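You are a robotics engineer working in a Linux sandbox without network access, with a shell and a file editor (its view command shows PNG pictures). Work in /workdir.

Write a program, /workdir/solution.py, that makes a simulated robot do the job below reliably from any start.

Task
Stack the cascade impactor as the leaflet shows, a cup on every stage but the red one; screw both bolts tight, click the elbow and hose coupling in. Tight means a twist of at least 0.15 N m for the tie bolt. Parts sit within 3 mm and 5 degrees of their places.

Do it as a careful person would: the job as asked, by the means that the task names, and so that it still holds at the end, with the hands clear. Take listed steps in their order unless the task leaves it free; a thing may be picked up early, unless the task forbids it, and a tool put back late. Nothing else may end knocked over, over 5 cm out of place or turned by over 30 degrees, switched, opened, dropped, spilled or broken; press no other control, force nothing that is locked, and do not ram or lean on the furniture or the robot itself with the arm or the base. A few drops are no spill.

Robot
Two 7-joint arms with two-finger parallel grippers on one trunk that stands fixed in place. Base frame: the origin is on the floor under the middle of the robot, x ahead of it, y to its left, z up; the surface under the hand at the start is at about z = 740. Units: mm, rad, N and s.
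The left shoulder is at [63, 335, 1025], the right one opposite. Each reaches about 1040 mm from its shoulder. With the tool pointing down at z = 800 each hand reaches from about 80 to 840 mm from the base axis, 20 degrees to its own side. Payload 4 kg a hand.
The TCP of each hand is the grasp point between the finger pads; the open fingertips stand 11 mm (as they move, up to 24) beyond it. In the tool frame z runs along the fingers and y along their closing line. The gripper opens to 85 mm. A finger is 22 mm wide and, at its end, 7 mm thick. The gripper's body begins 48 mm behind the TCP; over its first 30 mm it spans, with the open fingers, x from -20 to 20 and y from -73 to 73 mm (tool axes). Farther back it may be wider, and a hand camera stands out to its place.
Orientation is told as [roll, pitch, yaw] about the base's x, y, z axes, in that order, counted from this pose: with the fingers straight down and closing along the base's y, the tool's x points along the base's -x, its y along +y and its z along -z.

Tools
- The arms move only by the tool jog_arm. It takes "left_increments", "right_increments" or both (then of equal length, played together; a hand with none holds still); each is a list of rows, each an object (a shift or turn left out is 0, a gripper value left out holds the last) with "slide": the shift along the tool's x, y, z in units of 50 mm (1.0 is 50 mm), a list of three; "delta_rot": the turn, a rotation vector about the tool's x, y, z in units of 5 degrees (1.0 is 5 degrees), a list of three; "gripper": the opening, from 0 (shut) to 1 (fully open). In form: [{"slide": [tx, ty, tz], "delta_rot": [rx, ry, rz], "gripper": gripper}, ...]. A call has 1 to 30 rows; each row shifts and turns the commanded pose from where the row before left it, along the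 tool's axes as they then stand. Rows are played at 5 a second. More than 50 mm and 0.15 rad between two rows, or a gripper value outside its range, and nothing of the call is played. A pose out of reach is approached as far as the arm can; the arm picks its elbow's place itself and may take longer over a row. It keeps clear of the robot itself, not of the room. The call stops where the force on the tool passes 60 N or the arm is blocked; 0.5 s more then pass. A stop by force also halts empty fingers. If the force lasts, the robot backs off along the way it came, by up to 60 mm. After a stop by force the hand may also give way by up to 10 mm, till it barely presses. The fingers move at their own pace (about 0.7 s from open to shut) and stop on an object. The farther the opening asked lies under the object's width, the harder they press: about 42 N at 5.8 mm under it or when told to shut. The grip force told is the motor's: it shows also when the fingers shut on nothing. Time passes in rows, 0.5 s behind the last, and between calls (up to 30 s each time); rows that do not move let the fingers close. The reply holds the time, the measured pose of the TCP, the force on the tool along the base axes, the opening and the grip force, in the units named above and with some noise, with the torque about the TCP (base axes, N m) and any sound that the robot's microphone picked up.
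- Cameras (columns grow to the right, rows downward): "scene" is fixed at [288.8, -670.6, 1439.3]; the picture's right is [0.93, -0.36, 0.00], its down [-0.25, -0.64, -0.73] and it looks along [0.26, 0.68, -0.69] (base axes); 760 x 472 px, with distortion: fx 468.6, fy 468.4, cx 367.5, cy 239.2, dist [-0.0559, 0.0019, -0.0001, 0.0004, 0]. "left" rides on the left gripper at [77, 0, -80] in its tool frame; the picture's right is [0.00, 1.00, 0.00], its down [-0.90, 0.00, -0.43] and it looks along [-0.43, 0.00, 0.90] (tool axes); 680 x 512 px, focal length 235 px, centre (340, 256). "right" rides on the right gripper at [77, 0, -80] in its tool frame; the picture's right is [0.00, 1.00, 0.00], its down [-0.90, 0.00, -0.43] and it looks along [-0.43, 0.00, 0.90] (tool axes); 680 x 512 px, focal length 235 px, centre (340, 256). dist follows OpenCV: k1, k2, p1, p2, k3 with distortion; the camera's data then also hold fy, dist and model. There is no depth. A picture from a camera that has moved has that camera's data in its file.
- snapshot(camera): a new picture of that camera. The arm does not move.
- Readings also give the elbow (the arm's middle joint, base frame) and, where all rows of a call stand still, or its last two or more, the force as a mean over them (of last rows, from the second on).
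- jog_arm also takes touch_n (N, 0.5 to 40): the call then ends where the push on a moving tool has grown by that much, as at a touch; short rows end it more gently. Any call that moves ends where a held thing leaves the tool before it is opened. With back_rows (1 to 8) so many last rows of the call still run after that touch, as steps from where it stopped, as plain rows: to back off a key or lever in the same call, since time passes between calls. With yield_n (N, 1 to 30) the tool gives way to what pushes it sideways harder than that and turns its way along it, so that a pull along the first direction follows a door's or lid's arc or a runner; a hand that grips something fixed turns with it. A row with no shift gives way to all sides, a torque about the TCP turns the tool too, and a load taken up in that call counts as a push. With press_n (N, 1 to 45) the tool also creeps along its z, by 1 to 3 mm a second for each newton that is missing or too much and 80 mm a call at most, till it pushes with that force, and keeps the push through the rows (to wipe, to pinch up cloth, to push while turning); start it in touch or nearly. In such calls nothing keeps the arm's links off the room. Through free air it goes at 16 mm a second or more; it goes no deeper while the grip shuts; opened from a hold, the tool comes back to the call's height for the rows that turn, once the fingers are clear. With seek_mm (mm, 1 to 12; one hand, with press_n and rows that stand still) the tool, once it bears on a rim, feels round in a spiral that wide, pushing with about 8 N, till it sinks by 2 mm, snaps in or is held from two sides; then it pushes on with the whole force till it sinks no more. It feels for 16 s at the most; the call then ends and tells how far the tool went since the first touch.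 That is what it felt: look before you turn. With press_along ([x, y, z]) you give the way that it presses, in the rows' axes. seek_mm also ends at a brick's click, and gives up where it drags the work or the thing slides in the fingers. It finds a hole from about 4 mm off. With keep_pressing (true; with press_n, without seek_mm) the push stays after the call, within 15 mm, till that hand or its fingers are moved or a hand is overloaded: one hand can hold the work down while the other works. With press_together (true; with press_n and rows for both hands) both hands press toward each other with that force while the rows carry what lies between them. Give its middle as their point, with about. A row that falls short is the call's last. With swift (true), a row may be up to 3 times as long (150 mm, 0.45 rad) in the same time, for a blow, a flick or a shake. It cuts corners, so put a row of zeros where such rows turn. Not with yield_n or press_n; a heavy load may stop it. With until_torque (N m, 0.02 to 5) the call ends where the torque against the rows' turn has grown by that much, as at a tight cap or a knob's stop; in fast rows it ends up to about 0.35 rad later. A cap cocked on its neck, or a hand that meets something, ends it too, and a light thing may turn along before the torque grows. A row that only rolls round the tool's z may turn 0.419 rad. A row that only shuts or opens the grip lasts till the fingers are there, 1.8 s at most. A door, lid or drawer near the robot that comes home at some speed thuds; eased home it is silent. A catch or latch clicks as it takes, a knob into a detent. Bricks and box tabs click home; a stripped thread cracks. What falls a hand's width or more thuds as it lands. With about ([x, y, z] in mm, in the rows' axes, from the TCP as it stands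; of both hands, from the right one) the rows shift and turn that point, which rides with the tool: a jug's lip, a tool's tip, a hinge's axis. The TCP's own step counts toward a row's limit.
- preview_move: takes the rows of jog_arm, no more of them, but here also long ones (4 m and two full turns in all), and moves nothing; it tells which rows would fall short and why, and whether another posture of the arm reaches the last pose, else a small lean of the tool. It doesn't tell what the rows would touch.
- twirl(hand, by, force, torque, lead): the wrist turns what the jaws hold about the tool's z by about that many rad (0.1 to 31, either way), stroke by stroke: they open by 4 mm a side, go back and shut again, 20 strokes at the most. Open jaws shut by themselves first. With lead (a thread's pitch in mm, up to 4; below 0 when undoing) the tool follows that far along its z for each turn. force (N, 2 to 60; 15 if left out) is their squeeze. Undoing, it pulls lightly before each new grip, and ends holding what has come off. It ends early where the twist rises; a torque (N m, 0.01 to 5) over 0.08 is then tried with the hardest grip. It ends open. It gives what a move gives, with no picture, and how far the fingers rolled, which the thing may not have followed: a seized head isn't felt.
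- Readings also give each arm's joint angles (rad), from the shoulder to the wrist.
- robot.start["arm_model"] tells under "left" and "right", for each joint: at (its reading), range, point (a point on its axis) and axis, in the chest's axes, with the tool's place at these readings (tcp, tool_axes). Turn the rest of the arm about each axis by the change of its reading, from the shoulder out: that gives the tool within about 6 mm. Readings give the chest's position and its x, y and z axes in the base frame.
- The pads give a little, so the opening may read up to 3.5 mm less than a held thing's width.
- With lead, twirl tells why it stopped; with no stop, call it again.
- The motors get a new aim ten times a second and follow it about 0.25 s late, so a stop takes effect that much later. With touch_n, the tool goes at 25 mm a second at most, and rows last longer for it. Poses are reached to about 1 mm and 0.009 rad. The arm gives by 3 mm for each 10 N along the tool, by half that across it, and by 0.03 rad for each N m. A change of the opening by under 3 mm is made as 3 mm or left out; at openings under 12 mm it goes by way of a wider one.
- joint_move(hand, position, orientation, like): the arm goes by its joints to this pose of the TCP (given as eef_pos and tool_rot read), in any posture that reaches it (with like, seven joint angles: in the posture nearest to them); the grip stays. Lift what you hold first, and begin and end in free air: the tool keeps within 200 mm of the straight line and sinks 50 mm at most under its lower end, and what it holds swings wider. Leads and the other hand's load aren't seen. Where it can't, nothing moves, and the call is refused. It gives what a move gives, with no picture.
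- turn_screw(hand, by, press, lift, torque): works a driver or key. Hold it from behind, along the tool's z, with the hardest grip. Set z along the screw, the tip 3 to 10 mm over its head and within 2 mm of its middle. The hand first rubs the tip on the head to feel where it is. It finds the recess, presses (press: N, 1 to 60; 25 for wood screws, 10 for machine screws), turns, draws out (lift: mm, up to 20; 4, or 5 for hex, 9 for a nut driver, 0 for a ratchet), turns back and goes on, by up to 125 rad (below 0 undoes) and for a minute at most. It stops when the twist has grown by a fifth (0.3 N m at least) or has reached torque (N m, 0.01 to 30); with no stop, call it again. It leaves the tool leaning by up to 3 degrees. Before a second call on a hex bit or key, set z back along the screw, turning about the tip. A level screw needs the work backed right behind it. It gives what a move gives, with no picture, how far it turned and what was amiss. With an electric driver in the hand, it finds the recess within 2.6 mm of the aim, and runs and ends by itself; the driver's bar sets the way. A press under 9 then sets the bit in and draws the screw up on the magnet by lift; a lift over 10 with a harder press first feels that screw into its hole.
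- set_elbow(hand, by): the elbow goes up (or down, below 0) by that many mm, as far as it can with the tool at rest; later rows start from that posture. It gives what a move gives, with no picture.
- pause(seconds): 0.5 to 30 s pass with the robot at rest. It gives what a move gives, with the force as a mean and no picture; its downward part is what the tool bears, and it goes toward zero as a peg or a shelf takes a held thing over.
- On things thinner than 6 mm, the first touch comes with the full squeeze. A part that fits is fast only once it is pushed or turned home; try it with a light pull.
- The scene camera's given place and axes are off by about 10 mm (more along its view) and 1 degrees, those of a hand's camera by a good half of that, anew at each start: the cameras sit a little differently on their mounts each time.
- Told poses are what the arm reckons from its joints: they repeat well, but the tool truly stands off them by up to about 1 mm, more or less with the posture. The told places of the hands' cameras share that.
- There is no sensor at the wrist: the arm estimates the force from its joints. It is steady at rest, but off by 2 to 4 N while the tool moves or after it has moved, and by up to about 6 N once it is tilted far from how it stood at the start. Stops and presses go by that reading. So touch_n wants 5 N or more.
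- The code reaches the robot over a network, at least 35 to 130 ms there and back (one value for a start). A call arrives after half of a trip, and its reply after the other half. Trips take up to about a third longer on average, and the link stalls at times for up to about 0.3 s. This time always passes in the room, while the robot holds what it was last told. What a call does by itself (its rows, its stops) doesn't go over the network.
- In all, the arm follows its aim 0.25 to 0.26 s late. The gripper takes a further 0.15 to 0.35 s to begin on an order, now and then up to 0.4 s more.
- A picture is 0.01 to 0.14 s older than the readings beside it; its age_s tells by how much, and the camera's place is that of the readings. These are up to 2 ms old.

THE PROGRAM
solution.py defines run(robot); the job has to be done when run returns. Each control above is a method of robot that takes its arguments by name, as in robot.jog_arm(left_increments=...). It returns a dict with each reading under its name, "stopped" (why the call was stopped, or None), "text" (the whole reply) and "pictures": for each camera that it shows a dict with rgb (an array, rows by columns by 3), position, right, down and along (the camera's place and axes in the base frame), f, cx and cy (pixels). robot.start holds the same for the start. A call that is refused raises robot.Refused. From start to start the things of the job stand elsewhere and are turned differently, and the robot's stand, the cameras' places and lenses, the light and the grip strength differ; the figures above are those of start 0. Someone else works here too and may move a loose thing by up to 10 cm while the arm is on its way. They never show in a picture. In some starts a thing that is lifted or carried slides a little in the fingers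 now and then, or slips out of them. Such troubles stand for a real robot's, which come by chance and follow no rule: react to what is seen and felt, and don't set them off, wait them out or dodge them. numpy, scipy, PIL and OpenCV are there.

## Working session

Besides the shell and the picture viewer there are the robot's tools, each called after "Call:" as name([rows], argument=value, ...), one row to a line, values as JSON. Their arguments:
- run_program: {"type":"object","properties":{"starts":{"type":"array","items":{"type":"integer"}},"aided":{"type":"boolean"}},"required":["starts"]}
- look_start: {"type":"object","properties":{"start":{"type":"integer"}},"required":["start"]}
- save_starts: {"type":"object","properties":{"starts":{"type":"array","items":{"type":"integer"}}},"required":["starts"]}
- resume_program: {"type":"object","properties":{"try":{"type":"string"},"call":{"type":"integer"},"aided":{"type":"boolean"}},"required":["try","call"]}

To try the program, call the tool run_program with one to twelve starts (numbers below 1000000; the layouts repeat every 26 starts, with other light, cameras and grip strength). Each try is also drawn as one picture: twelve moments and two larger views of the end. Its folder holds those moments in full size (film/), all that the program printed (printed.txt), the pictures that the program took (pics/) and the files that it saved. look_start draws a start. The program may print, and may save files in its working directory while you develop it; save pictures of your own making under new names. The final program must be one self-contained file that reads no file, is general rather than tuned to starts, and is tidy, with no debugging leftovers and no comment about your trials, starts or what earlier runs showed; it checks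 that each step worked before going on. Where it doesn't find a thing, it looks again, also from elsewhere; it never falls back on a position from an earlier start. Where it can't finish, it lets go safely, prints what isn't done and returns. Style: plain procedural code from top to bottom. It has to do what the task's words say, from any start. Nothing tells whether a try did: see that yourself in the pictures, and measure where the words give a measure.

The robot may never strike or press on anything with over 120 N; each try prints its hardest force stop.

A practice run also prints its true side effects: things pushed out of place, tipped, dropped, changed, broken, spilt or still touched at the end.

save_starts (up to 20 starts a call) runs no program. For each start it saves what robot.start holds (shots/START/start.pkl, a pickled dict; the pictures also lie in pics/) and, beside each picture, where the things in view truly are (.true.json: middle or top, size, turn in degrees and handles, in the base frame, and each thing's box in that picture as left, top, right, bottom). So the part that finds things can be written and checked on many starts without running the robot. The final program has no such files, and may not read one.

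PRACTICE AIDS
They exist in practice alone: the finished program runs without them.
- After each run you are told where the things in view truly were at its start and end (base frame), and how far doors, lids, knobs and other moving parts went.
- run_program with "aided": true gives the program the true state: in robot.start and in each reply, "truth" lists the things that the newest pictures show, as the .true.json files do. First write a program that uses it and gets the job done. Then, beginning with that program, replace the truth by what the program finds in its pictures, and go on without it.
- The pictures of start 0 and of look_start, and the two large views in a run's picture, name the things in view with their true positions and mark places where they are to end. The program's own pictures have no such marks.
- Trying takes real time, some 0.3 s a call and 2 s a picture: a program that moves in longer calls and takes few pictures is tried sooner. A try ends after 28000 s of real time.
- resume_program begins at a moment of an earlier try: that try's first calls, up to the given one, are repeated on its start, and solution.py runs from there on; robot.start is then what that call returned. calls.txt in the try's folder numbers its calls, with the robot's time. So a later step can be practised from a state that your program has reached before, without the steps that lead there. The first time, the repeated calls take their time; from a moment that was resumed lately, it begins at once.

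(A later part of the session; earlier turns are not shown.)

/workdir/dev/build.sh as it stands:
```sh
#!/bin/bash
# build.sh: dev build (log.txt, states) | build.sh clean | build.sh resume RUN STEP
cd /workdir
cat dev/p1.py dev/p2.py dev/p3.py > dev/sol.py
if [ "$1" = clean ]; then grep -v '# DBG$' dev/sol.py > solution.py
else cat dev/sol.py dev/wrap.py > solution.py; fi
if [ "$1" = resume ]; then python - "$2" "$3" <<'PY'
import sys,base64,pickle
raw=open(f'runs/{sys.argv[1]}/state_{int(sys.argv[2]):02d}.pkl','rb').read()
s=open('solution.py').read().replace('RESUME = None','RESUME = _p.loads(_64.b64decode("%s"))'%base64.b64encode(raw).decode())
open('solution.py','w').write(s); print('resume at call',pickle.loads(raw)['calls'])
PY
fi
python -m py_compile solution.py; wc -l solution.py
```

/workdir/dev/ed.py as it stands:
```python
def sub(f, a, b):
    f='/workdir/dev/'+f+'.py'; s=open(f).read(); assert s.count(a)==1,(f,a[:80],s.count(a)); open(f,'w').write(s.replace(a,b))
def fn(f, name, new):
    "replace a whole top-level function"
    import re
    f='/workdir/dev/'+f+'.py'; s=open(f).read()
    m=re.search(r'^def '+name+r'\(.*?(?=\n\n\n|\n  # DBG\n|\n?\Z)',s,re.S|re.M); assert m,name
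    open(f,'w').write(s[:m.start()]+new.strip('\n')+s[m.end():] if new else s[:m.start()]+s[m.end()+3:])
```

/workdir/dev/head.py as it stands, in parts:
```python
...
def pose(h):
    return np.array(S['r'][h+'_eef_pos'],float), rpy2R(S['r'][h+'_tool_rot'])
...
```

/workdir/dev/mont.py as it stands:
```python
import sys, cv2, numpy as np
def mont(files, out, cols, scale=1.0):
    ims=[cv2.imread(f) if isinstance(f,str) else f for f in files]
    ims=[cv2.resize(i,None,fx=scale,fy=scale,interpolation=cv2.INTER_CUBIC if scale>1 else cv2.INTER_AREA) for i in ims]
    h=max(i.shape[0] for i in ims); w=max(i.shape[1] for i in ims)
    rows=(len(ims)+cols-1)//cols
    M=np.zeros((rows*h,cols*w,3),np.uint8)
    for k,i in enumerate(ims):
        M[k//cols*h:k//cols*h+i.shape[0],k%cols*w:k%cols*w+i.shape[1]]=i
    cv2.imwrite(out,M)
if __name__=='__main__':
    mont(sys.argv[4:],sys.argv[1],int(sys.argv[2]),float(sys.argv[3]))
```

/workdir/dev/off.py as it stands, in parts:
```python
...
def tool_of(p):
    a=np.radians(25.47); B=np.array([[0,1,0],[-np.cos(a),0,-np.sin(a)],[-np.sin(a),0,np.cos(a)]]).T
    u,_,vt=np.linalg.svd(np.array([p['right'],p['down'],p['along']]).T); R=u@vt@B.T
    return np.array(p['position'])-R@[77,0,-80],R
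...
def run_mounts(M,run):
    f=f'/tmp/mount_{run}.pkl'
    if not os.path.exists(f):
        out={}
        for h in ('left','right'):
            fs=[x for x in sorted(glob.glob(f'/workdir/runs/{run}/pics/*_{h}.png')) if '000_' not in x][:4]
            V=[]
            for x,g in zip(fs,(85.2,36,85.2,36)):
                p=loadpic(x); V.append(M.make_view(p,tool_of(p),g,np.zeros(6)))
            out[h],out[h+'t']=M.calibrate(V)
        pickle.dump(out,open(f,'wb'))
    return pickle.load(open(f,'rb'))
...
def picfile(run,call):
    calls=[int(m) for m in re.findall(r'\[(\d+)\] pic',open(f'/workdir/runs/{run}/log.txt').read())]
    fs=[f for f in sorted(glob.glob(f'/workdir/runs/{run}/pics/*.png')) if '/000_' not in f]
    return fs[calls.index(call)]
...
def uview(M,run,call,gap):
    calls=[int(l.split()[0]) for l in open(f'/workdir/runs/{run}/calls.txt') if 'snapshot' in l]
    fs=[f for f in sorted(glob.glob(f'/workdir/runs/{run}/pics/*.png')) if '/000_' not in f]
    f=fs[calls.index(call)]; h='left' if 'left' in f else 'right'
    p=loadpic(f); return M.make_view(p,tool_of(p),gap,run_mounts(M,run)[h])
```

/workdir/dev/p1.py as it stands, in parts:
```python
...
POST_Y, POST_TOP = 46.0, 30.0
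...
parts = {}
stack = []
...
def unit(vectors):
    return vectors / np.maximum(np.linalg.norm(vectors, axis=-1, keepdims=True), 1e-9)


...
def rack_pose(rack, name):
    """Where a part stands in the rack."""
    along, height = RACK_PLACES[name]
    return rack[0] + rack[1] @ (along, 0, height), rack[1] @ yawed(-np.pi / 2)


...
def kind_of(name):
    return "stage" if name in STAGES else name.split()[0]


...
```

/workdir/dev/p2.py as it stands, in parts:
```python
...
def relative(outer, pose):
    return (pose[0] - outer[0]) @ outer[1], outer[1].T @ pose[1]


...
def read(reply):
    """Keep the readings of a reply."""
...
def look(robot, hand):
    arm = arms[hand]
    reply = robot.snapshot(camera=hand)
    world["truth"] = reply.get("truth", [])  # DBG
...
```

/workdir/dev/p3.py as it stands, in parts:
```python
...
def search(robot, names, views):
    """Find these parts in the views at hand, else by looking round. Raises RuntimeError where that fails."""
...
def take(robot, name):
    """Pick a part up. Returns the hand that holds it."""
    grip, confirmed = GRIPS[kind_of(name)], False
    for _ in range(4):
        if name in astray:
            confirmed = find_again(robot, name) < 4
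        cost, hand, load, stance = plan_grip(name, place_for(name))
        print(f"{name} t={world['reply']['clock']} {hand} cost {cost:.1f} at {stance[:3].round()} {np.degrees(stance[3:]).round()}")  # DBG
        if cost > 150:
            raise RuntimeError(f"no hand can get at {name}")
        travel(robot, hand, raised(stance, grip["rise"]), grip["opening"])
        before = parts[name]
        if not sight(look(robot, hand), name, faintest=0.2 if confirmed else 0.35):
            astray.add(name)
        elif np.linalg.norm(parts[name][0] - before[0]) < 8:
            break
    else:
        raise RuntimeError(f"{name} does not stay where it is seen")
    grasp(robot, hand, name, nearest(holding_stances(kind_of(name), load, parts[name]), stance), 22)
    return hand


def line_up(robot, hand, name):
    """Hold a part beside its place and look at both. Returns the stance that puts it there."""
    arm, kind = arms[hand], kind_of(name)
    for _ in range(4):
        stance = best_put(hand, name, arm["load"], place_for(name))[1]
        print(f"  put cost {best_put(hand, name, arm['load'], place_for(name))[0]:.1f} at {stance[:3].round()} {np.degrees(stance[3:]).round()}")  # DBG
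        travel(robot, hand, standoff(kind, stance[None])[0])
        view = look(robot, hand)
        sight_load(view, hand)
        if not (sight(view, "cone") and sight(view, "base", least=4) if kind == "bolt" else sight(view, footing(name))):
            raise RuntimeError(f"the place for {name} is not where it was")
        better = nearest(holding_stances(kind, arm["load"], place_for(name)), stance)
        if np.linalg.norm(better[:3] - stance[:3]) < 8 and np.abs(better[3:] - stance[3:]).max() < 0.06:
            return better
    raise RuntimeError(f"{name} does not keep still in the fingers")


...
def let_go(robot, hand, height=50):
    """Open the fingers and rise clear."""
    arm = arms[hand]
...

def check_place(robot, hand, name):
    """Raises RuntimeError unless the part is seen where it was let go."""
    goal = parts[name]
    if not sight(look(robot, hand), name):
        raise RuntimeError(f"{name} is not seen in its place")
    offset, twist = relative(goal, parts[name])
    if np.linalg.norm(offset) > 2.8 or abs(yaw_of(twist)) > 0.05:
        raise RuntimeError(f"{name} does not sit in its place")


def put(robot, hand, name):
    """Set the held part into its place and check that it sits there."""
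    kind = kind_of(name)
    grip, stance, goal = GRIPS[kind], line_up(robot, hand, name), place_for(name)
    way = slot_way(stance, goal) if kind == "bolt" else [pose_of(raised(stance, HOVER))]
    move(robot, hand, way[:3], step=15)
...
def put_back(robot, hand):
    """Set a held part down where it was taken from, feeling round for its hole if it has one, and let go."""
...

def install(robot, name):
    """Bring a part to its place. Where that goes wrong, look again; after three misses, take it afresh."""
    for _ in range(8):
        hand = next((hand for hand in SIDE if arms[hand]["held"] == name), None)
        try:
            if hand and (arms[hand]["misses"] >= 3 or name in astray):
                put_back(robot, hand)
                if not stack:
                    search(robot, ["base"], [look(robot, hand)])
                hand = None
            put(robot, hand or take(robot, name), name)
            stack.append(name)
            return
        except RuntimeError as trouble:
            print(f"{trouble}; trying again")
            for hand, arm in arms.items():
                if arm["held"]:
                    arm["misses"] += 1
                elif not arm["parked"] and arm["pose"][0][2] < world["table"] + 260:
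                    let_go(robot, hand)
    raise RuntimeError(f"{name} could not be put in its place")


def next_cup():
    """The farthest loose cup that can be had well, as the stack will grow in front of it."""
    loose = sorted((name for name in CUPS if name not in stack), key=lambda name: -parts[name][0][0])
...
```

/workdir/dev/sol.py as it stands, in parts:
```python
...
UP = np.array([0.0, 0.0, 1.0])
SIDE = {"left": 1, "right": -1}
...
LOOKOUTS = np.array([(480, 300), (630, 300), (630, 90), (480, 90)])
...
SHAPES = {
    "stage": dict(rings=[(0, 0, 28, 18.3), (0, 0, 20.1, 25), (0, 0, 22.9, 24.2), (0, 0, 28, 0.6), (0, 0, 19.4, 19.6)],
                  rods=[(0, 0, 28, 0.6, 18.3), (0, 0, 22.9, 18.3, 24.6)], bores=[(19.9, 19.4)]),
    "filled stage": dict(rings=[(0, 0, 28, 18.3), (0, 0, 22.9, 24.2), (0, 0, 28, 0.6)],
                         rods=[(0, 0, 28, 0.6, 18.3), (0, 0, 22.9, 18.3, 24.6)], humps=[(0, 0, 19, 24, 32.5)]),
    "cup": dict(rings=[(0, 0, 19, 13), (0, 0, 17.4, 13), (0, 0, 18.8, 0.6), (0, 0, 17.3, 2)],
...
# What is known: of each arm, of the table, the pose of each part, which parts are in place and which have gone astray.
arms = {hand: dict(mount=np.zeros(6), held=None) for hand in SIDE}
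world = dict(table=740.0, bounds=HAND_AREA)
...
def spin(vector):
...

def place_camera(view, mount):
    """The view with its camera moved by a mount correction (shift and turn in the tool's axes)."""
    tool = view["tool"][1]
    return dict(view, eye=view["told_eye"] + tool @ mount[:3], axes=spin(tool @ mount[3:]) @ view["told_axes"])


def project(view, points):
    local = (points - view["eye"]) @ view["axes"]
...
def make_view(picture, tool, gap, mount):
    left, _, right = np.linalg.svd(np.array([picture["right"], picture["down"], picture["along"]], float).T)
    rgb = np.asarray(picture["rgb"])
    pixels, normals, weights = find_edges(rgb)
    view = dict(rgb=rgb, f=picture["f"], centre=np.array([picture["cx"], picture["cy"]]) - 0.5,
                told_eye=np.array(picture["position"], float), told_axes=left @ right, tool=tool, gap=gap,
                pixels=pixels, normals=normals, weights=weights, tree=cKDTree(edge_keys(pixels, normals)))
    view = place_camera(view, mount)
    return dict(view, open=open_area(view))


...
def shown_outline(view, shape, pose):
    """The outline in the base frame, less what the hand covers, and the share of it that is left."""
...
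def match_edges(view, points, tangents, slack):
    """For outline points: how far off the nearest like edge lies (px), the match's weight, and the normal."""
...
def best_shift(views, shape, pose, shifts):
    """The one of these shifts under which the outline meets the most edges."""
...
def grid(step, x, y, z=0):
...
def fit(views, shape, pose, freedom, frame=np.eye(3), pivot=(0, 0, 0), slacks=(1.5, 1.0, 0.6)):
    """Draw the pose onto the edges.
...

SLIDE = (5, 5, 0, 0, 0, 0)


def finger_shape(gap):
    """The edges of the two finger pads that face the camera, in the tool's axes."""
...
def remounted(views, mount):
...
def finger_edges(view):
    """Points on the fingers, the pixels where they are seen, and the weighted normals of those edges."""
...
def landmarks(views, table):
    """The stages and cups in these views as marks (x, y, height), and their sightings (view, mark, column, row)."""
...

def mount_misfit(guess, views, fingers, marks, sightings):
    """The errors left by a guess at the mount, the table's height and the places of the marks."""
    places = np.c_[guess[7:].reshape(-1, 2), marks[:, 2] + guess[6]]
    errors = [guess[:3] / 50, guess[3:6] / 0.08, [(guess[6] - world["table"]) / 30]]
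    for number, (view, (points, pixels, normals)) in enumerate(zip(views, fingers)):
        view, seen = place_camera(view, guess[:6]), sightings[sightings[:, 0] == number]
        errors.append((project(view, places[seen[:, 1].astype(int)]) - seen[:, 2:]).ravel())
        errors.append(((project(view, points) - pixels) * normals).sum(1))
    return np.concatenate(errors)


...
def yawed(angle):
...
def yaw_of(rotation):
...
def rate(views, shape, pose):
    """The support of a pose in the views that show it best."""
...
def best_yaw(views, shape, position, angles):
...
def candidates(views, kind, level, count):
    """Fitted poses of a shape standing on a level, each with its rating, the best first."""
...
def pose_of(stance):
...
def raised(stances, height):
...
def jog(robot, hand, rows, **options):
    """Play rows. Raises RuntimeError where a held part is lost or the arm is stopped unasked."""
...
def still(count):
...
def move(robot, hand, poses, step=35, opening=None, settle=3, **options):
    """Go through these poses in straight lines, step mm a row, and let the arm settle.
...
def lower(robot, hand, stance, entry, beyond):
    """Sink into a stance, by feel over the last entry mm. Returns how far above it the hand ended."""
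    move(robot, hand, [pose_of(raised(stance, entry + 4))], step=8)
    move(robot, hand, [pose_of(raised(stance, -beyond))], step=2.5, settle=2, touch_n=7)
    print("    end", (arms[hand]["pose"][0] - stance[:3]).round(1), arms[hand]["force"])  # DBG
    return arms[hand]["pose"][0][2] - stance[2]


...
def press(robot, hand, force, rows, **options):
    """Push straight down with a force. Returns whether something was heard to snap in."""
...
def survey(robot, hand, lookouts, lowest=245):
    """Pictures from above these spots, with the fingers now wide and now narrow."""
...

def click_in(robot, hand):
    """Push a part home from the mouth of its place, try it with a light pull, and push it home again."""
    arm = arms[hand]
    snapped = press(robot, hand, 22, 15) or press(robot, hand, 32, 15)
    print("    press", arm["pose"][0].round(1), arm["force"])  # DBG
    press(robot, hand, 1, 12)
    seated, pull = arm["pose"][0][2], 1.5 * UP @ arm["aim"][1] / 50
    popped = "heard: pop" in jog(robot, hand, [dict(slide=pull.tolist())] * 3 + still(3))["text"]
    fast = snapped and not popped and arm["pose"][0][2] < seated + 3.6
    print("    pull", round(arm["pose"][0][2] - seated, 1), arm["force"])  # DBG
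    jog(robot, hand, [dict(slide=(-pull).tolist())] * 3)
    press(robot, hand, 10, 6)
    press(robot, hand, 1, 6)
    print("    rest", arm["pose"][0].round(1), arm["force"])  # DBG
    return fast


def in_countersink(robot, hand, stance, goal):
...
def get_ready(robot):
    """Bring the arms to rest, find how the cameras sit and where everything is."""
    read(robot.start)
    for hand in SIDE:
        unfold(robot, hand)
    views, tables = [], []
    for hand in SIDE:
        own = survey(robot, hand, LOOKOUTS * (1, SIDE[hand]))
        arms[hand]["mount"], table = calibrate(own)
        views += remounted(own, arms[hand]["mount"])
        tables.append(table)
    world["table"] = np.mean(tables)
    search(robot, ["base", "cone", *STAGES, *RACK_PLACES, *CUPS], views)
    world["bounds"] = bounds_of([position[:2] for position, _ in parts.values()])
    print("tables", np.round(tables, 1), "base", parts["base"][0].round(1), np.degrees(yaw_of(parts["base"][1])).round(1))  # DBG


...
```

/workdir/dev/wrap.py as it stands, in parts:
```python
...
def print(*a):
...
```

```bash
cd /workdir/dev; python - <<'EOF'
from ed import *
# calibration with a zoom term
sub('p1','arms = {hand: dict(mount=np.zeros(6), held=None) for hand in SIDE}','arms = {hand: dict(mount=np.zeros(7), held=None) for hand in SIDE}')
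fn('p1','place_camera','''
def place_camera(view, mount):
    """The view with its camera set right by a mount: a shift and a turn in the tool's axes, and a zoom."""
    tool = view["tool"][1]
    return dict(view, eye=view["told_eye"] + tool @ mount[:3], axes=spin(tool @ mount[3:6]) @ view["told_axes"],
                f=view["told_f"] * (1 + mount[6]))
''')
sub('p1','view = dict(rgb=rgb, f=picture["f"], centre','view = dict(rgb=rgb, told_f=picture["f"], centre')
fn('p1','mount_misfit','''
def mount_misfit(guess, doubts, views, fingers, marks, sightings):
    """The errors left by a guess at the mount, the table's height and the places of the marks."""
    mount, table, spots = guess[:7], guess[7], guess[8:].reshape(-1, 2)
    places = np.c_[spots, marks[:, 2] + table]
    errors = [mount[:3] / 50, mount[3:6] / 0.08, np.array([mount[6], table - world["table"]]) / doubts]
    for number, (view, (points, pixels, normals)) in enumerate(zip(views, fingers)):
        view, seen = place_camera(view, mount), sightings[sightings[:, 0] == number]
        errors.append((project(view, places[seen[:, 1].astype(int)]) - seen[:, 2:]).ravel())
        errors.append(((project(view, points) - pixels) * normals).sum(1))
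    return np.concatenate(errors)
''')
fn('p1','calibrate','''
def rough_mount(views):
    """The shift of the camera under which the fingers show best where they should."""
    axes = views[0]["tool"][1]
    shifts = grid(1.5, 13, 13, 16)
    score = np.zeros(len(shifts))
    for view in views:
        points, tangents, _ = shown_outline(view, finger_shape(view["gap"]), view["tool"])
        score += match_edges(view, points[::4] - (shifts @ axes.T)[:, None], tangents[::4], 1.5)[1].sum(1)
    return np.r_[shifts[score.argmax()], 0, 0, 0, 0]


def calibrate(views, mount, doubts):
    """Refine how a camera sits on its hand, from the fingers and from round parts seen in several views.

    doubts: how far its zoom and the table's height may be off. Returns the mount and that height.
    """
    table = world["table"]
    for _ in range(2):
        views = remounted(views, mount)
        fingers, (marks, sightings) = [finger_edges(view) for view in views], landmarks(views, table)
        guess = np.r_[mount, table, marks[:, :2].ravel()]
        for scale in (2.0, 0.3):
            guess = least_squares(mount_misfit, guess, loss="cauchy", f_scale=scale, x_scale="jac",
                                  args=(doubts, views, fingers, marks, sightings)).x
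        mount, table = guess[:7], guess[7]
    return mount, table
''')
sub('p1','SLIDE = (5, 5, 0, 0, 0, 0)\n','SLIDE = (5, 5, 0, 0, 0, 0)\nDOUBT_TABLE, DOUBT_ZOOM = (0.0001, 30.0), (0.05, 0.01)\n')
sub('p3','''    views, tables = [], []
    for hand in SIDE:
        own = survey(robot, hand, LOOKOUTS * (1, SIDE[hand]))
        arms[hand]["mount"], table = calibrate(own)
        views += remounted(own, arms[hand]["mount"])
        tables.append(table)
    world["table"] = np.mean(tables)
''','''    surveys, tables, views = {}, [world["table"]], []
    for hand in SIDE:
        surveys[hand] = survey(robot, hand, LOOKOUTS * (1, SIDE[hand]))
        arms[hand]["mount"], table = calibrate(surveys[hand], rough_mount(surveys[hand]), DOUBT_TABLE)
        tables.append(table)
    world["table"] = np.median(tables)
    for hand in SIDE:
        arms[hand]["mount"] = calibrate(surveys[hand], arms[hand]["mount"], DOUBT_ZOOM)[0]
        views += remounted(surveys[hand], arms[hand]["mount"])
''')
# push fits
fn('p3','click_in','''
def click_in(robot, hand):
    """Push a part home from the mouth of its place, try it with a light pull, and push it home again."""
    arm = arms[hand]
    snapped = press(robot, hand, 22, 15) or press(robot, hand, 32, 15)
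    print("    press", arm["pose"][0].round(1), arm["force"])  # DBG
    press(robot, hand, 1, 12)
    seated, pull = arm["pose"][0][2], 1.5 * UP @ arm["aim"][1] / 50
    popped = "heard: pop" in jog(robot, hand, [dict(slide=pull.tolist())] * 3 + still(3))["text"]
    fast = snapped and not popped and arm["pose"][0][2] < seated + 3.6
    print("    pull", round(arm["pose"][0][2] - seated, 1), arm["force"])  # DBG
    jog(robot, hand, [dict(slide=(-pull).tolist())] * 3)
    press(robot, hand, 22, 10)
    press(robot, hand, 1, 12)
    print("    rest", arm["pose"][0].round(1), arm["force"])  # DBG
    return fast
''')
sub('p2','''    move(robot, hand, [pose_of(raised(stance, entry + 4))], step=8)
''','''    (position, rotation), above = arms[hand]["aim"], pose_of(raised(stance, entry + 4))
    move(robot, hand, [(np.maximum(position, (*position[:2], above[0][2])), rotation), above], step=8)
''')
EOF
sed -n '/^def lower/,/^def swing/p' p2.py; sed -n '/^def sight(/,/^def sight_load/p' p3.py; cat p1.py p2.py p3.py > sol.py
cat > t23.py <<'EOF'
from off import *
import sol as M
def views(run,h):
    fs=[x for x in sorted(glob.glob(f'/workdir/runs/{run}/pics/*_{h}.png')) if '000_' not in x][:4]
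    return [M.make_view(p,tool_of(p),g,np.zeros(7)) for p,g in zip(map(loadpic,fs),(85.2,36,85.2,36))]
def one(run):
    t0=time.process_time(); M.world['table']=740.; S={h:views(run,h) for h in M.SIDE}; m={}; T=[740.]
    for h in S: m[h],t=M.calibrate(S[h],M.rough_mount(S[h]),M.DOUBT_TABLE); T.append(t)
    M.world['table']=np.median(T); out={}
    for h in S: out[h]=M.calibrate(S[h],m[h],M.DOUBT_ZOOM)[0]; out[h+'t']=M.world['table']
    pickle.dump(out,open(f'/tmp/mount_{run}.pkl','wb'))
    return f"{run} T {np.round(T[1:],1)} zoom% {100*out['left'][6]:.2f} {100*out['right'][6]:.2f} dmount {(out['left']-m['left'])[:3].round(1)} {(out['right']-m['right'])[:3].round(1)} cpu {time.process_time()-t0:.0f}"
from multiprocessing import Pool
runs=[os.path.basename(r) for p in ('035','028','034') for r in sorted(glob.glob(f'/workdir/runs/{p}_*'))]
for l in Pool(2).map(one,runs): print(l)
EOF
OMP_NUM_THREADS=1 python t23.py
```

```text
def lower(robot, hand, stance, entry, beyond):
    """Sink into a stance, by feel over the last entry mm. Returns how far above it the hand ended."""
    (position, rotation), above = arms[hand]["aim"], pose_of(raised(stance, entry + 4))
    move(robot, hand, [(np.maximum(position, (*position[:2], above[0][2])), rotation), above], step=8)
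    move(robot, hand, [pose_of(raised(stance, -beyond))], step=2.5, settle=2, touch_n=7)
    print("    end", (arms[hand]["pose"][0] - stance[:3]).round(1), arms[hand]["force"])  # DBG
    return arms[hand]["pose"][0][2] - stance[2]


def swing(robot, hand, stance, opening=None):
def sight(view, name, least=0.0, faintest=0.25):
    """Correct a part's pose, if it is off by least mm, from a view that should show it. False if it is not there."""
    shape, (position, rotation) = standing_shape(name), parts[name]
    turns = np.radians(np.arange(-7.5, 8, 2.5)) if name == "cone" else [0]
    poses = [best_shift([view], shape, (position, yawed(turn) @ rotation), grid(1.5, 6, 6)) for turn in turns]
    poses = [fit([view], shape, pose, (3, 3, 0, 0, 0, 0.05 if "lines" in shape else 0)) for pose in poses]
    rating, pose = max(((rate([view], shape, pose), pose) for pose in poses), key=lambda item: item[0])
    print(f"    sight {name} r={rating:.2f} moved {(pose[0] - parts[name][0]).round(1)} yaw {np.degrees(yaw_of(pose[1] @ parts[name][1].T)):.1f}", true_error(name, pose))  # DBG
    if rating < faintest:
        return False
    toward = unit((view["eye"] - position) * (1, 1, 0))
    nearer = (pose[0] - position) @ toward
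    if slanting(view) and abs(nearer) < 4:
        pose = (pose[0] - 0.7 * nearer * toward, pose[1])
    if np.linalg.norm(pose[0] - position) >= least:
        parts[name] = pose
    return True


def sight_load(view, hand):
035_start200 T [740.7 740.5] zoom% 0.04 -0.01 dmount [ 0. -0. -0.] [-0. -0.  0.] cpu 11
035_start201 T [740.1 740.2] zoom% -0.01 -0.01 dmount [-0.  0.  0.] [-0.  0.  0.] cpu 11
035_start202 T [740.  740.3] zoom% 0.01 0.09 dmount [ 0. -0. -0.] [ 0.   0.  -0.1] cpu 12
035_start203 T [740.6 740.2] zoom% 0.14 0.00 dmount [ 0.1  0.  -0.1] [-0. -0. -0.] cpu 12
035_start204 T [740.1 735.9] zoom% 0.02 -1.72 dmount [0. 0. 0.] [-1.   0.   1.5] cpu 11
035_start205 T [740.4 739.9] zoom% 0.16 -0.04 dmount [ 0.1 -0.  -0.1] [-0.  0.  0.] cpu 11
035_start206 T [739.6 739.8] zoom% -0.07 -0.01 dmount [-0.  0.  0.] [-0. -0.  0.] cpu 11
035_start207 T [740.  739.5] zoom% -0.02 -0.19 dmount [-0.  0.  0.] [-0.1 -0.   0.1] cpu 8
035_start208 T [740.8 739.9] zoom% 0.33 0.02 dmount [ 0.2 -0.  -0.2] [ 0.  0. -0.] cpu 9
035_start209 T [739.6 739.2] zoom% -0.02 -0.11 dmount [0. 0. 0.] [-0.1  0.   0.1] cpu 9
028_start16 T [740.2 740.6] zoom% 0.01 0.15 dmount [ 0.  0. -0.] [ 0.1 -0.  -0.1] cpu 9
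028_start17 T [739.9 739.7] zoom% 0.00 -0.09 dmount [-0. -0. -0.] [-0.  -0.   0.1] cpu 11
028_start18 T [739.7 740.5] zoom% -0.14 0.20 dmount [-0.1  0.   0.1] [ 0.1 -0.  -0.2] cpu 10
028_start20 T [740.3 740.7] zoom% -0.01 0.11 dmount [0. 0. 0.] [ 0.  -0.  -0.1] cpu 10
028_start21 T [740.6 740. ] zoom% 0.26 0.00 dmount [ 0.1 -0.  -0.2] [ 0. -0. -0.] cpu 9
028_start23 T [740.2 739.3] zoom% 0.09 -0.31 dmount [ 0.  -0.  -0.1] [-0.2  0.   0.2] cpu 10
028_start24 T [740.  739.2] zoom% 0.01 -0.38 dmount [ 0.  0. -0.] [-0.2 -0.   0.3] cpu 11
028_start25 T [740.4 740. ] zoom% 0.16 -0.06 dmount [ 0.1 -0.  -0.1] [-0.  -0.   0.1] cpu 12
028_start59 T [740.8 740.1] zoom% 0.24 -0.02 dmount [ 0.1  0.  -0.1] [-0.  0.  0.] cpu 9
034_start53 T [740.6 740.3] zoom% 0.13 -0.02 dmount [ 0.1 -0.  -0.1] [-0. -0.  0.] cpu 10
034_start56 T [740.7 739.6] zoom% 0.26 -0.16 dmount [ 0.1  0.  -0.1] [-0.1  0.   0.1] cpu 10
034_start57 T [740.1 740.1] zoom% 0.01 -0.02 dmount [ 0. -0. -0.] [-0. -0.  0.] cpu 10
034_start58 T [740.  739.9] zoom% -0.02 -0.03 dmount [-0.  0.  0.] [-0.  0.  0.] cpu 9
034_start60 T [740.7 739.3] zoom% 0.31 -0.26 dmount [ 0.1 -0.  -0.2] [-0.1 -0.   0.2] cpu 9
034_start61 T [739.9 738.8] zoom% -0.01 -0.41 dmount [-0.  0.  0.] [-0.2  0.   0.3] cpu 11
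```

```bash
cd /workdir/dev; sed -i 's/np.zeros(6)/np.zeros(7)/g' off.py; cat > t24.py <<'EOF'
from off import *
import sol as M
def one(run):
    mt=run_mounts(M,run); T=M.world['table']=mt['leftt']
    L=[l.split() for l in open(f'/workdir/runs/{run}/calls.txt')]
    calls=[int(l[0]) for l in L if l[3]=='snapshot']; tw=[int(l[0]) for l in L if l[3]=='twirl']
    if not tw: return run
    fs=[f for f in sorted(glob.glob(f'/workdir/runs/{run}/pics/*.png')) if '/000_' not in f]
    V=[uview(M,run,c,85) for c in calls[:8]]
    base=M.candidates(V,'base',T,8)[0][1]; shape=M.SHAPES['cone']; out=[]
    i=max(k for k,c in enumerate(calls) if c<tw[0])
    for c in calls[i-(13 if '204' in run else 7):i+4]:
        v=uview(M,run,c,36); pose=(base[0]+163*M.UP,base[1])
        if np.linalg.norm(v['tool'][0][:2]-base[0][:2])>120: continue
        ps=[M.best_shift([v],shape,(pose[0],M.yawed(t)@pose[1]),M.grid(1.5,6,6)) for t in np.radians(np.arange(-7.5,8,2.5))]
        ps=[M.fit([v],shape,p,(3,3,0,0,0,0.05)) for p in ps]
        r,p=max(((M.rate([v],shape,p),p) for p in ps),key=lambda i:i[0])
        q=M.best_yaw([v],shape,p[0],M.yaw_of(pose[1])+np.radians(np.arange(12,169,2))); q=M.fit([v],shape,q,(3,3,0,0,0,0.05))
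        out.append(f"{r:.2f}/{M.rate([v],shape,q):.2f}({np.degrees(M.yaw_of(p[1])):.0f})")
    return run+' '+' '.join(out)
from multiprocessing import Pool
runs=[os.path.basename(r) for p in ('035','028','034') for r in sorted(glob.glob(f'/workdir/runs/{p}_*'))]
for l in Pool(2).map(one,runs): print(l.replace('_start',' '))
EOF
time OMP_NUM_THREADS=1 python t24.py
```

```text
035 200 0.76/0.65(-0) 0.59/0.42(1) 0.49/0.41(-0) 0.67/0.55(0) 0.53/0.50(0) 0.49/0.44(0) 0.50/0.48(0) 0.54/0.49(-1)
035 201 0.52/0.36(-0) 0.48/0.39(1) 0.66/0.53(1) 0.49/0.46(-0) 0.43/0.37(0) 0.48/0.45(-0) 0.46/0.40(-1)
035 202 0.64/0.56(-2) 0.51/0.39(-2) 0.46/0.42(-1) 0.63/0.53(0) 0.44/0.43(-0) 0.44/0.40(0) 0.46/0.43(0) 0.42/0.37(0)
035 203 0.73/0.59(-1) 0.60/0.41(-0) 0.00/0.40(-7) 0.66/0.57(2) 0.50/0.47(-0) 0.55/0.53(0) 0.52/0.50(-0) 0.56/0.52(-0)
035 204 0.69/0.55(-0) 0.42/0.31(1) 0.00/0.35(-8) 0.68/0.57(-2) 0.44/0.67(-7) 0.48/0.70(7) 0.53/0.81(-4) 0.44/0.66(-3) 0.45/0.68(7) 0.37/0.56(5) 0.33/0.52(8) 0.46/0.67(-1) 0.32/0.49(5) 0.44/0.65(-10)
035 205 0.68/0.50(-0) 0.57/0.42(0) 0.57/0.51(1) 0.71/0.55(1) 0.53/0.50(-0) 0.53/0.51(-0) 0.42/0.41(0) 0.53/0.49(1)
035 206 0.72/0.52(0) 0.62/0.47(0) 0.54/0.47(-0) 0.68/0.55(0) 0.56/0.53(0) 0.51/0.50(1) 0.55/0.51(-0) 0.58/0.52(-1)
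035 207 0.70/0.54(-1) 0.52/0.35(0) 0.44/0.40(1) 0.62/0.51(1) 0.51/0.48(-0) 0.53/0.50(-0) 0.50/0.46(-0) 0.51/0.45(-0)
035 208 0.73/0.63(-0) 0.62/0.44(0) 0.42/0.39(5) 0.68/0.56(2) 0.49/0.48(0) 0.56/0.55(0) 0.53/0.48(-0) 0.57/0.51(1)
035 209 0.67/0.52(0) 0.55/0.39(0) 0.46/0.39(4) 0.64/0.55(4) 0.50/0.47(-0) 0.44/0.39(0) 0.49/0.47(0) 0.41/0.36(-1)
028 16 0.73/0.57(-0) 0.69/0.50(0) 0.68/0.57(-1) 0.70/0.56(-0) 0.56/0.52(-0) 0.54/0.52(-0) 0.53/0.52(-0) 0.55/0.49(-1)
028 17 0.74/0.61(0) 0.57/0.40(0) 0.50/0.41(1) 0.70/0.57(1) 0.49/0.45(-0) 0.44/0.40(0) 0.47/0.45(0) 0.53/0.48(0)
028 18 0.65/0.51(-1) 0.59/0.39(-1) 0.00/0.42(-8) 0.70/0.56(-1) 0.53/0.51(-0) 0.54/0.48(-0) 0.54/0.53(-0) 0.58/0.50(0)
028 20 0.68/0.58(-0) 0.63/0.45(0) 0.55/0.48(1) 0.70/0.57(0) 0.57/0.53(-0) 0.51/0.47(0) 0.56/0.52(0) 0.49/0.45(-1)
028 21 0.73/0.58(-1) 0.52/0.38(0) 0.00/0.00(-10) 0.65/0.53(1) 0.38/0.35(0) 0.49/0.48(0) 0.38/0.38(-0) 0.53/0.47(1)
028 23 0.65/0.49(-1) 0.58/0.43(0) 0.51/0.47(2) 0.64/0.53(3) 0.40/0.38(0) 0.49/0.49(-0) 0.39/0.38(0) 0.48/0.43(1)
028 24 0.63/0.43(-0) 0.57/0.39(1) 0.47/0.41(2) 0.64/0.55(2) 0.48/0.45(-0) 0.51/0.46(-0) 0.49/0.45(-0) 0.54/0.48(0)
028 25 0.70/0.53(0) 0.60/0.42(1) 0.54/0.45(1) 0.67/0.55(2) 0.49/0.44(0) 0.54/0.53(0) 0.48/0.43(-0) 0.57/0.52(-1)
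028 59 0.71/0.56(-0) 0.61/0.44(-0) 0.50/0.00(1) 0.68/0.54(2) 0.57/0.54(-1) 0.54/0.51(-1) 0.55/0.50(-0) 0.55/0.49(-1)
034 53 0.75/0.59(-0) 0.60/0.44(-0) 0.54/0.44(-0) 0.71/0.56(-0) 0.56/0.53(-0) 0.47/0.45(-0) 0.55/0.52(-0) 0.51/0.45(-1)
034 56 0.48/0.34(-1) 0.46/0.40(0) 0.63/0.53(1) 0.47/0.43(0) 0.42/0.42(1) 0.45/0.41(-0) 0.53/0.48(-0)
034 57
034 58 0.75/0.61(-0) 0.54/0.39(1) 0.53/0.48(1) 0.68/0.55(1) 0.53/0.51(-0) 0.50/0.47(-0) 0.52/0.48(-0) 0.50/0.44(-1)
034 60 0.68/0.61(-1) 0.53/0.37(0) 0.00/0.39(-7) 0.65/0.54(0) 0.44/0.42(-0) 0.56/0.51(-0) 0.46/0.42(0) 0.52/0.47(-0)
034 61 0.66/0.46(-0) 0.66/0.50(0) 0.58/0.48(-0) 0.66/0.52(0) 0.45/0.42(0) 0.49/0.45(0) 0.49/0.44(0) 0.53/0.47(-0)
real	1m50.833s
user	3m32.289s
sys	0m2.280s
```

```bash
cd /workdir/dev; python - <<'EOF'
from ed import *
sub('p3','''def sight(view, name, least=0.0, faintest=0.25):''','''def askew(pose, other):
    """Whether two poses are clearly turned against each other, a half turn aside."""
    return abs(np.sin(yaw_of(pose[1]) - yaw_of(other[1]))) > 0.2


def sight_ears(view):
    """Correct the cone's turn where its ears clearly show somewhere else."""
    shape, pose = SHAPES["cone"], parts["cone"]
    other = best_yaw([view], shape, pose[0], np.radians(np.arange(0, 180, 2)))
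    print(f"    ears {rate([view], shape, pose):.2f} {rate([view], shape, other):.2f} at {np.degrees(yaw_of(other[1])):.0f}")  # DBG
    if 0 < rate([view], shape, pose) < rate([view], shape, other) - 0.1:
        parts["cone"] = other


def sight(view, name, least=0.0, faintest=0.25):''')
sub('p3','''        parts[name] = pose
    return True
''','''        parts[name] = pose
    if name == "cone":
        sight_ears(view)
    return True
''')
sub('p3','''        elif np.linalg.norm(parts[name][0] - before[0]) < 8:
''','''        elif np.linalg.norm(parts[name][0] - before[0]) < 8 and not askew(parts[name], before):
''')
sub('p3','''stance), 22)
    return hand
''','''stance), 22)
    outward = (parts[name][0] - parts["base"][0]) * (1, 1, 0)
    if kind_of(name) == "bolt" and np.linalg.norm(outward) < POST_Y + 20:
        shift(robot, hand, 30 * unit(outward), step=8)
        parts[name] = rack_pose(parts["rack"], name)
    return hand
''')
sub('p3','''    """Pick a part up. Returns the hand that holds it."""''','''    """Pick a part up; a bolt that stands in its post is also drawn out of the slot. Returns the hand that holds it."""''')
sub('p3','''            raise RuntimeError(f"the place for {name} is not where it was")
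''','''            raise RuntimeError(f"the place for {name} is not where it was")
        if "cone" in stack and askew(parts["cone"], parts["base"]):
            raise RuntimeError("the cone's ears are not over the posts")
''')
fn('p3','check_place','''
def check_place(robot, hand, name):
    """Raises RuntimeError unless the part is seen where it was let go. A loose bolt may lean a little in its slot."""
    goal, view = parts[name], look(robot, hand)
    if not sight(view, name):
        raise RuntimeError(f"{name} is not seen in its place")
    offset, twist = relative(goal, parts[name])
    if kind_of(name) == "bolt":
        sight_ears(view)
        sits = np.linalg.norm(offset) < 5 and not askew(parts["cone"], parts["base"])
    else:
        sits = np.linalg.norm(offset) < 2.8 and abs(yaw_of(twist)) < 0.05
    if not sits:
        raise RuntimeError(f"{name} does not sit in its place")
''')
fn('p3','install','''
def install(robot, name):
    """Bring a part to its place. Where that goes wrong, look again; after three misses, put it back and start over."""
    for _ in range(10):
        hand = next((hand for hand in SIDE if arms[hand]["held"] == name), None)
        try:
            if not hand or (arms[hand]["misses"] < 3 and name not in astray):
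                put(robot, hand or take(robot, name), name)
                stack.append(name)
                return
            put_back(robot, hand)
        except RuntimeError as trouble:
            print(f"{trouble}; trying again")
            for hand, arm in arms.items():
                if arm["held"]:
                    arm["misses"] += 1
                elif not arm["parked"] and arm["pose"][0][2] < world["table"] + 260:
                    let_go(robot, hand)
            continue
        if not stack:
            search(robot, ["base"], [look(robot, hand)])
        elif stack[-1] == "cone" and askew(parts["cone"], parts["base"]):
            install(robot, stack.pop())
    raise RuntimeError(f"{name} could not be put in its place")
''')
fn('p2','rise','''
def shift(robot, hand, offset, **options):
    position, rotation = arms[hand]["aim"]
    move(robot, hand, [(position + offset, rotation)], **options)
''')
import re
for f in ('p2','p3'):
    s=open(f+'.py').read()
    s=re.sub(r'\brise\(robot, hand, ([^,\)]+)',r'shift(robot, hand, \1 * UP',s)
    open(f+'.py','w').write(s)
EOF
grep -n "shift" p1.py p2.py p3.py | grep -v "shifts\|best_shift" | cut -c1-170
```

```text
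p1.py:168:    shift = 0.5 * (behind - ahead) / (behind + ahead - 2 * strength)
p1.py:169:    return np.c_[u[peak], v[peak]] + shift[:, None] * normals, normals, strength ** 2 / (strength ** 2 + 16)
p1.py:179:    """The view with its camera set right by a mount: a shift and a turn in the tool's axes, and a zoom."""
p1.py:460:    """The shift of the camera under which the fingers show best where they should."""
p2.py:334:def shift(robot, hand, offset, **options):
p3.py:232:    shift(robot, hand, grip["lift"] * UP, step=12, settle=0)
p3.py:256:        shift(robot, hand, 30 * unit(outward), step=8)
p3.py:338:    move(robot, hand, [(position + shift, rotation) for shift in (2 * UP, 2 * UP + inward, inward)], step=3, settle=2)
p3.py:347:    shift(robot, hand, height * UP, step=15)
p3.py:432:        shift(robot, hand, 8 * UP, settle=0)
p3.py:453:    shift(robot, hand, grip["rise"] * UP, step=15)
p3.py:556:        shift(robot, hand, 24 * UP, step=8)
```

```bash
cd /workdir/dev; sed -i 's/\bshift(robot/nudge(robot/' p2.py p3.py; cat > bolttest.py <<'EOF'


_H = dict(cone=0, b1=0, b2=0, rim=0)
_put, _check, _sink, _place = put, check_place, in_countersink, place_for


def place_for(name):
    pose = _place(name)
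    return (pose[0], pose[1] @ yawed(_H["turn"])) if name == "cone" and not _H["cone"] else pose


def check_place(robot, hand, name):
    if name == "cone" and not _H["cone"]:
        _H["cone"] = 1
        parts["cone"] = (parts["cone"][0], _place("cone")[1])
        return
    _check(robot, hand, name)
    key = {"bolt 1": "b1", "bolt 2": "b2"}.get(name)
    if key and not _H[key]:
        _H[key] = 1
        raise RuntimeError("forced retake")


def in_countersink(robot, hand, stance, goal):
    _H["rim"] += 1
    return _sink(robot, hand, raised(stance, -2.5 * (_H["rim"] % 2)), goal)


_run2 = run


def run(robot):
    _H["turn"] = [0.7, -0.7, 0.3, -0.35][int(abs(robot.start["left_eef_pos"][0]) * 10) % 4]
    _b.print("turn", _H["turn"])
    _run2(robot)
EOF
cd ..; dev/build.sh; cat dev/bolttest.py >> solution.py; python -m py_compile solution.py
```

```text
1678 solution.py
```

Call:
run_program(starts=[204,62,63,64], aided=true)

```text
start 204: the program ran to its end; ended at 1369 s after 475 calls; force stops 0; side effects: none; picture: runs/038_start204/film.png
truly, at the start (base frame, mm): black filter stage middle [601.0, 404.0, 753.0], turned 41.0 degrees; collection cup middle [458.0, -254.0, 746.0], turned 162.0 degrees; purple jet stage middle [674.0, 177.0, 753.0], turned -153.0 degrees; collection cup middle [578.0, -117.0, 746.0], turned -131.0 degrees; blue jet stage middle [481.0, 392.0, 753.0], turned -13.0 degrees; collection cup middle [502.0, -415.0, 746.0], turned -1.0 degrees; green jet stage middle [471.0, -50.0, 753.0], turned 145.0 degrees; collection cup middle [439.0, -158.0, 746.0], turned -170.0 degrees; yellow jet stage middle [478.0, 104.0, 753.0], turned -99.0 degrees; collection cup middle [777.0, 36.0, 746.0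], turned 175.0 degrees; orange jet stage middle [568.0, 177.0, 753.0], turned -128.0 degrees; collection cup middle [528.0, -196.0, 746.0], turned 42.0 degrees; red jet stage middle [485.0, 302.0, 753.0], turned 127.0 degrees; inlet cone middle [731.0, 356.0, 769.0], turned 17.0 degrees; tie bolt middle [700.0, -161.0, 838.0], turned -73.0 degrees; tie bolt middle [717.0, -219.0, 838.0], turned -73.0 degrees
truly, at the end (base frame, mm): black filter stage middle [650.0, 30.0, 782.0], turned -64.0 degrees; purple jet stage middle [650.0, 30.0, 802.0], turned -153.0 degrees; blue jet stage middle [650.0, 30.0, 821.0], turned 3.0 degrees; green jet stage middle [651.0, 30.0, 840.0], turned 160.0 degrees; yellow jet stage middle [650.0, 30.0, 859.0], turned -130.0 degrees; orange jet stage middle [650.0, 30.0, 878.0], turned -142.0 degrees; red jet stage middle [650.0, 30.0, 897.0], turned 23.0 degrees; inlet cone middle [649.0, 30.0, 932.0], turned 90.0 degrees; tie bolt middle [650.0, 76.0, 855.0], turned 74.0 degrees; tie bolt middle [650.0, -16.0, 855.0], turned -95.0 degrees; throat elbow middle [638.0, 30.0, 984.0], turned -90.0 degrees; hose coupling middle [613.0, -34.0, 777.0], turned 84.0 degrees; basket tube middle [650.0, -500.0, 787.0], turned -90.0 degrees; top plate middle [520.0, -590.0, 753.0], turned -78.0 degrees; parts holder middle [724.0, -243.0, 762.0], turned -73.0 degrees
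turn -0.7
the fingers did not close on cup 2; trying again
cup 3 slipped out of the fingers; trying again
the cone's ears are not over the posts; trying again
the cone's ears are not over the posts; trying again
the cone's ears are not over the posts; trying again
forced retake; trying again
forced retake; trying again
The impactor is assembled.
clock 1368.9 real 2465 cpu 92

start 62: the program ran to its end; ended at 1250 s after 427 calls; force stops 0; side effects: none; picture: runs/038_start62/film.png
truly, at the start (base frame, mm): black filter stage middle [496.0, 174.0, 753.0], turned -150.0 degrees; collection cup middle [535.0, 51.0, 746.0], turned 17.0 degrees; purple jet stage middle [650.0, 123.0, 753.0], turned 81.0 degrees; collection cup middle [524.0, -189.0, 746.0], turned -54.0 degrees; blue jet stage middle [613.0, 210.0, 753.0], turned 118.0 degrees; collection cup middle [581.0, -457.0, 746.0], turned -158.0 degrees; green jet stage middle [456.0, 56.0, 753.0], turned 52.0 degrees; collection cup middle [555.0, -99.0, 746.0], turned -65.0 degrees; yellow jet stage middle [784.0, 94.0, 753.0], turned -133.0 degrees; collection cup middle [466.0, -116.0, 746.0], turned -147.0 degrees; orange jet stage middle [604.0, 384.0, 753.0], turned 178.0 degrees; collection cup middle [499.0, -19.0, 746.0], turned -3.0 degrees; red jet stage middle [762.0, -109.0, 753.0], turned 30.0 degrees; inlet cone middle [725.0, 271.0, 769.0], turned 108.0 degrees; tie bolt middle [713.0, -213.0, 838.0], turned -123.0 degrees; tie bolt middle [680.0, -263.0, 838.0], turned -123.0 degrees
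truly, at the end (base frame, mm): black filter stage middle [649.0, -20.0, 782.0], turned 105.0 degrees; purple jet stage middle [649.0, -21.0, 802.0], turned 81.0 degrees; blue jet stage middle [648.0, -21.0, 821.0], turned 104.0 degrees; green jet stage middle [648.0, -21.0, 840.0], turned 22.0 degrees; yellow jet stage middle [649.0, -21.0, 859.0], turned -147.0 degrees; orange jet stage middle [649.0, -21.0, 878.0], turned 120.0 degrees; red jet stage middle [649.0, -20.0, 897.0], turned 46.0 degrees; inlet cone middle [649.0, -20.0, 932.0], turned 90.0 degrees; tie bolt middle [649.0, 26.0, 855.0], turned -73.0 degrees; tie bolt middle [650.0, -66.0, 855.0], turned -150.0 degrees; throat elbow middle [637.0, -20.0, 984.0], turned -90.0 degrees; hose coupling middle [613.0, -84.0, 777.0], turned -172.0 degrees; parts holder middle [666.0, -284.0, 762.0], turned -123.0 degrees
turn 0.7
the cone's ears are not over the posts; trying again
the cone's ears are not over the posts; trying again
the cone's ears are not over the posts; trying again
forced retake; trying again
forced retake; trying again
The impactor is assembled.
clock 1250.5 real 2189 cpu 62

start 63: the program ran to its end; ended at 1314 s after 452 calls; force stops 0; side effects: none; picture: runs/038_start63/film.png
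truly, at the start (base frame, mm): black filter stage middle [526.0, 340.0, 753.0], turned 175.0 degrees; collection cup middle [774.0, -386.0, 746.0], turned 171.0 degrees; purple jet stage middle [764.0, -132.0, 753.0], turned 81.0 degrees; collection cup middle [782.0, -311.0, 746.0], turned -17.0 degrees; blue jet stage middle [469.0, -11.0, 753.0], turned 113.0 degrees; collection cup middle [852.0, -487.0, 746.0], turned 120.0 degrees; green jet stage middle [461.0, -99.0, 753.0], turned -174.0 degrees; collection cup middle [645.0, -434.0, 746.0], turned -169.0 degrees; yellow jet stage middle [507.0, 158.0, 753.0], turned -164.0 degrees; collection cup middle [494.0, -357.0, 746.0], turned -52.0 degrees; orange jet stage middle [593.0, 99.0, 753.0], turned -158.0 degrees; collection cup middle [498.0, -209.0, 746.0], turned 13.0 degrees; red jet stage middle [677.0, 278.0, 753.0], turned -159.0 degrees; inlet cone middle [759.0, 120.0, 769.0], turned -28.0 degrees; tie bolt middle [641.0, -196.0, 838.0], turned -86.0 degrees; tie bolt middle [645.0, -256.0, 838.0], turned -86.0 degrees
truly, at the end (base frame, mm): black filter stage middle [651.0, -71.0, 782.0], turned 41.0 degrees; purple jet stage middle [651.0, -72.0, 802.0], turned 96.0 degrees; blue jet stage middle [651.0, -72.0, 821.0], turned 97.0 degrees; green jet stage middle [651.0, -72.0, 840.0], turned -174.0 degrees; yellow jet stage middle [652.0, -71.0, 859.0], turned -105.0 degrees; orange jet stage middle [651.0, -71.0, 878.0], turned -174.0 degrees; red jet stage middle [651.0, -71.0, 897.0], turned 157.0 degrees; inlet cone middle [650.0, -70.0, 932.0], turned -90.0 degrees; tie bolt middle [651.0, -25.0, 855.0], turned -136.0 degrees; tie bolt middle [650.0, -117.0, 855.0], turned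 -120.0 degrees; throat elbow middle [638.0, -70.0, 984.0], turned -89.0 degrees; hose coupling middle [613.0, -134.0, 777.0], turned -129.0 degrees; parts holder middle [646.0, -281.0, 762.0], turned -87.0 degrees
turn -0.35
the cone's ears are not over the posts; trying again
the cone's ears are not over the posts; trying again
the cone's ears are not over the posts; trying again
bolt 1 did not go into its place; trying again
forced retake; trying again
forced retake; trying again
The impactor is assembled.
clock 1314.4 real 2422 cpu 88

start 64: the program ran to its end; ended at 1170 s after 619 calls; force stops 0; side effects: none; picture: runs/038_start64/film.png
truly, at the start (base frame, mm): black filter stage middle [493.0, 217.0, 753.0], turned -136.0 degrees; collection cup middle [769.0, -62.0, 746.0], turned -109.0 degrees; purple jet stage middle [664.0, 106.0, 753.0], turned -91.0 degrees; collection cup middle [483.0, -196.0, 746.0], turned 86.0 degrees; blue jet stage middle [616.0, 188.0, 753.0], turned 28.0 degrees; collection cup middle [577.0, -238.0, 746.0], turned -62.0 degrees; green jet stage middle [576.0, 79.0, 753.0], turned 43.0 degrees; collection cup middle [490.0, -309.0, 746.0], turned 171.0 degrees; yellow jet stage middle [645.0, 312.0, 753.0], turned 15.0 degrees; collection cup middle [581.0, -314.0, 746.0], turned 129.0 degrees; orange jet stage middle [522.0, -57.0, 753.0], turned -6.0 degrees; collection cup middle [561.0, -445.0, 746.0], turned -62.0 degrees; red jet stage middle [800.0, 213.0, 753.0], turned -89.0 degrees; inlet cone middle [791.0, 66.0, 769.0], turned 82.0 degrees; tie bolt middle [700.0, -227.0, 838.0], turned -80.0 degrees; tie bolt middle [710.0, -286.0, 838.0], turned -80.0 degrees
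truly, at the end (base frame, mm): black filter stage middle [651.0, -70.0, 782.0], turned -91.0 degrees; purple jet stage middle [651.0, -71.0, 802.0], turned -121.0 degrees; blue jet stage middle [651.0, -71.0, 821.0], turned -2.0 degrees; green jet stage middle [651.0, -70.0, 840.0], turned 43.0 degrees; yellow jet stage middle [651.0, -70.0, 859.0], turned -25.0 degrees; orange jet stage middle [650.0, -70.0, 878.0], turned -44.0 degrees; red jet stage middle [650.0, -69.0, 897.0], turned -118.0 degrees; inlet cone middle [650.0, -69.0, 932.0], turned 90.0 degrees; tie bolt middle [682.0, -188.0, 787.0], turned 24.0 degrees; tie bolt middle [710.0, -286.0, 838.0], turned -80.0 degrees; throat elbow middle [718.0, -396.0, 808.0], turned -80.0 degrees; hose coupling middle [720.0, -340.0, 795.0], turned -80.0 degrees; parts holder middle [715.0, -311.0, 762.0], turned -80.0 degrees
turn -0.7
orange slipped out of the fingers; trying again
red slipped out of the fingers; trying again
bolt 1 slipped out of the fingers; trying again
the cone's ears are not over the posts; trying again
the cone's ears are not over the posts; trying again
the cone's ears are not over the posts; trying again
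cone does not sit in its place; trying again
cannot find: bolt 1; trying again
cannot find: bolt 1; trying again
cannot find: bolt 1; trying again
cannot find: bolt 1; trying again
cannot find: bolt 1; trying again
Stopped: bolt 1 could not be put in its place. Not done: bolt 1, bolt 2, tighten bolt 1, tighten bolt 2, elbow, coupling.
clock 1170.3 real 1743 cpu 149
```

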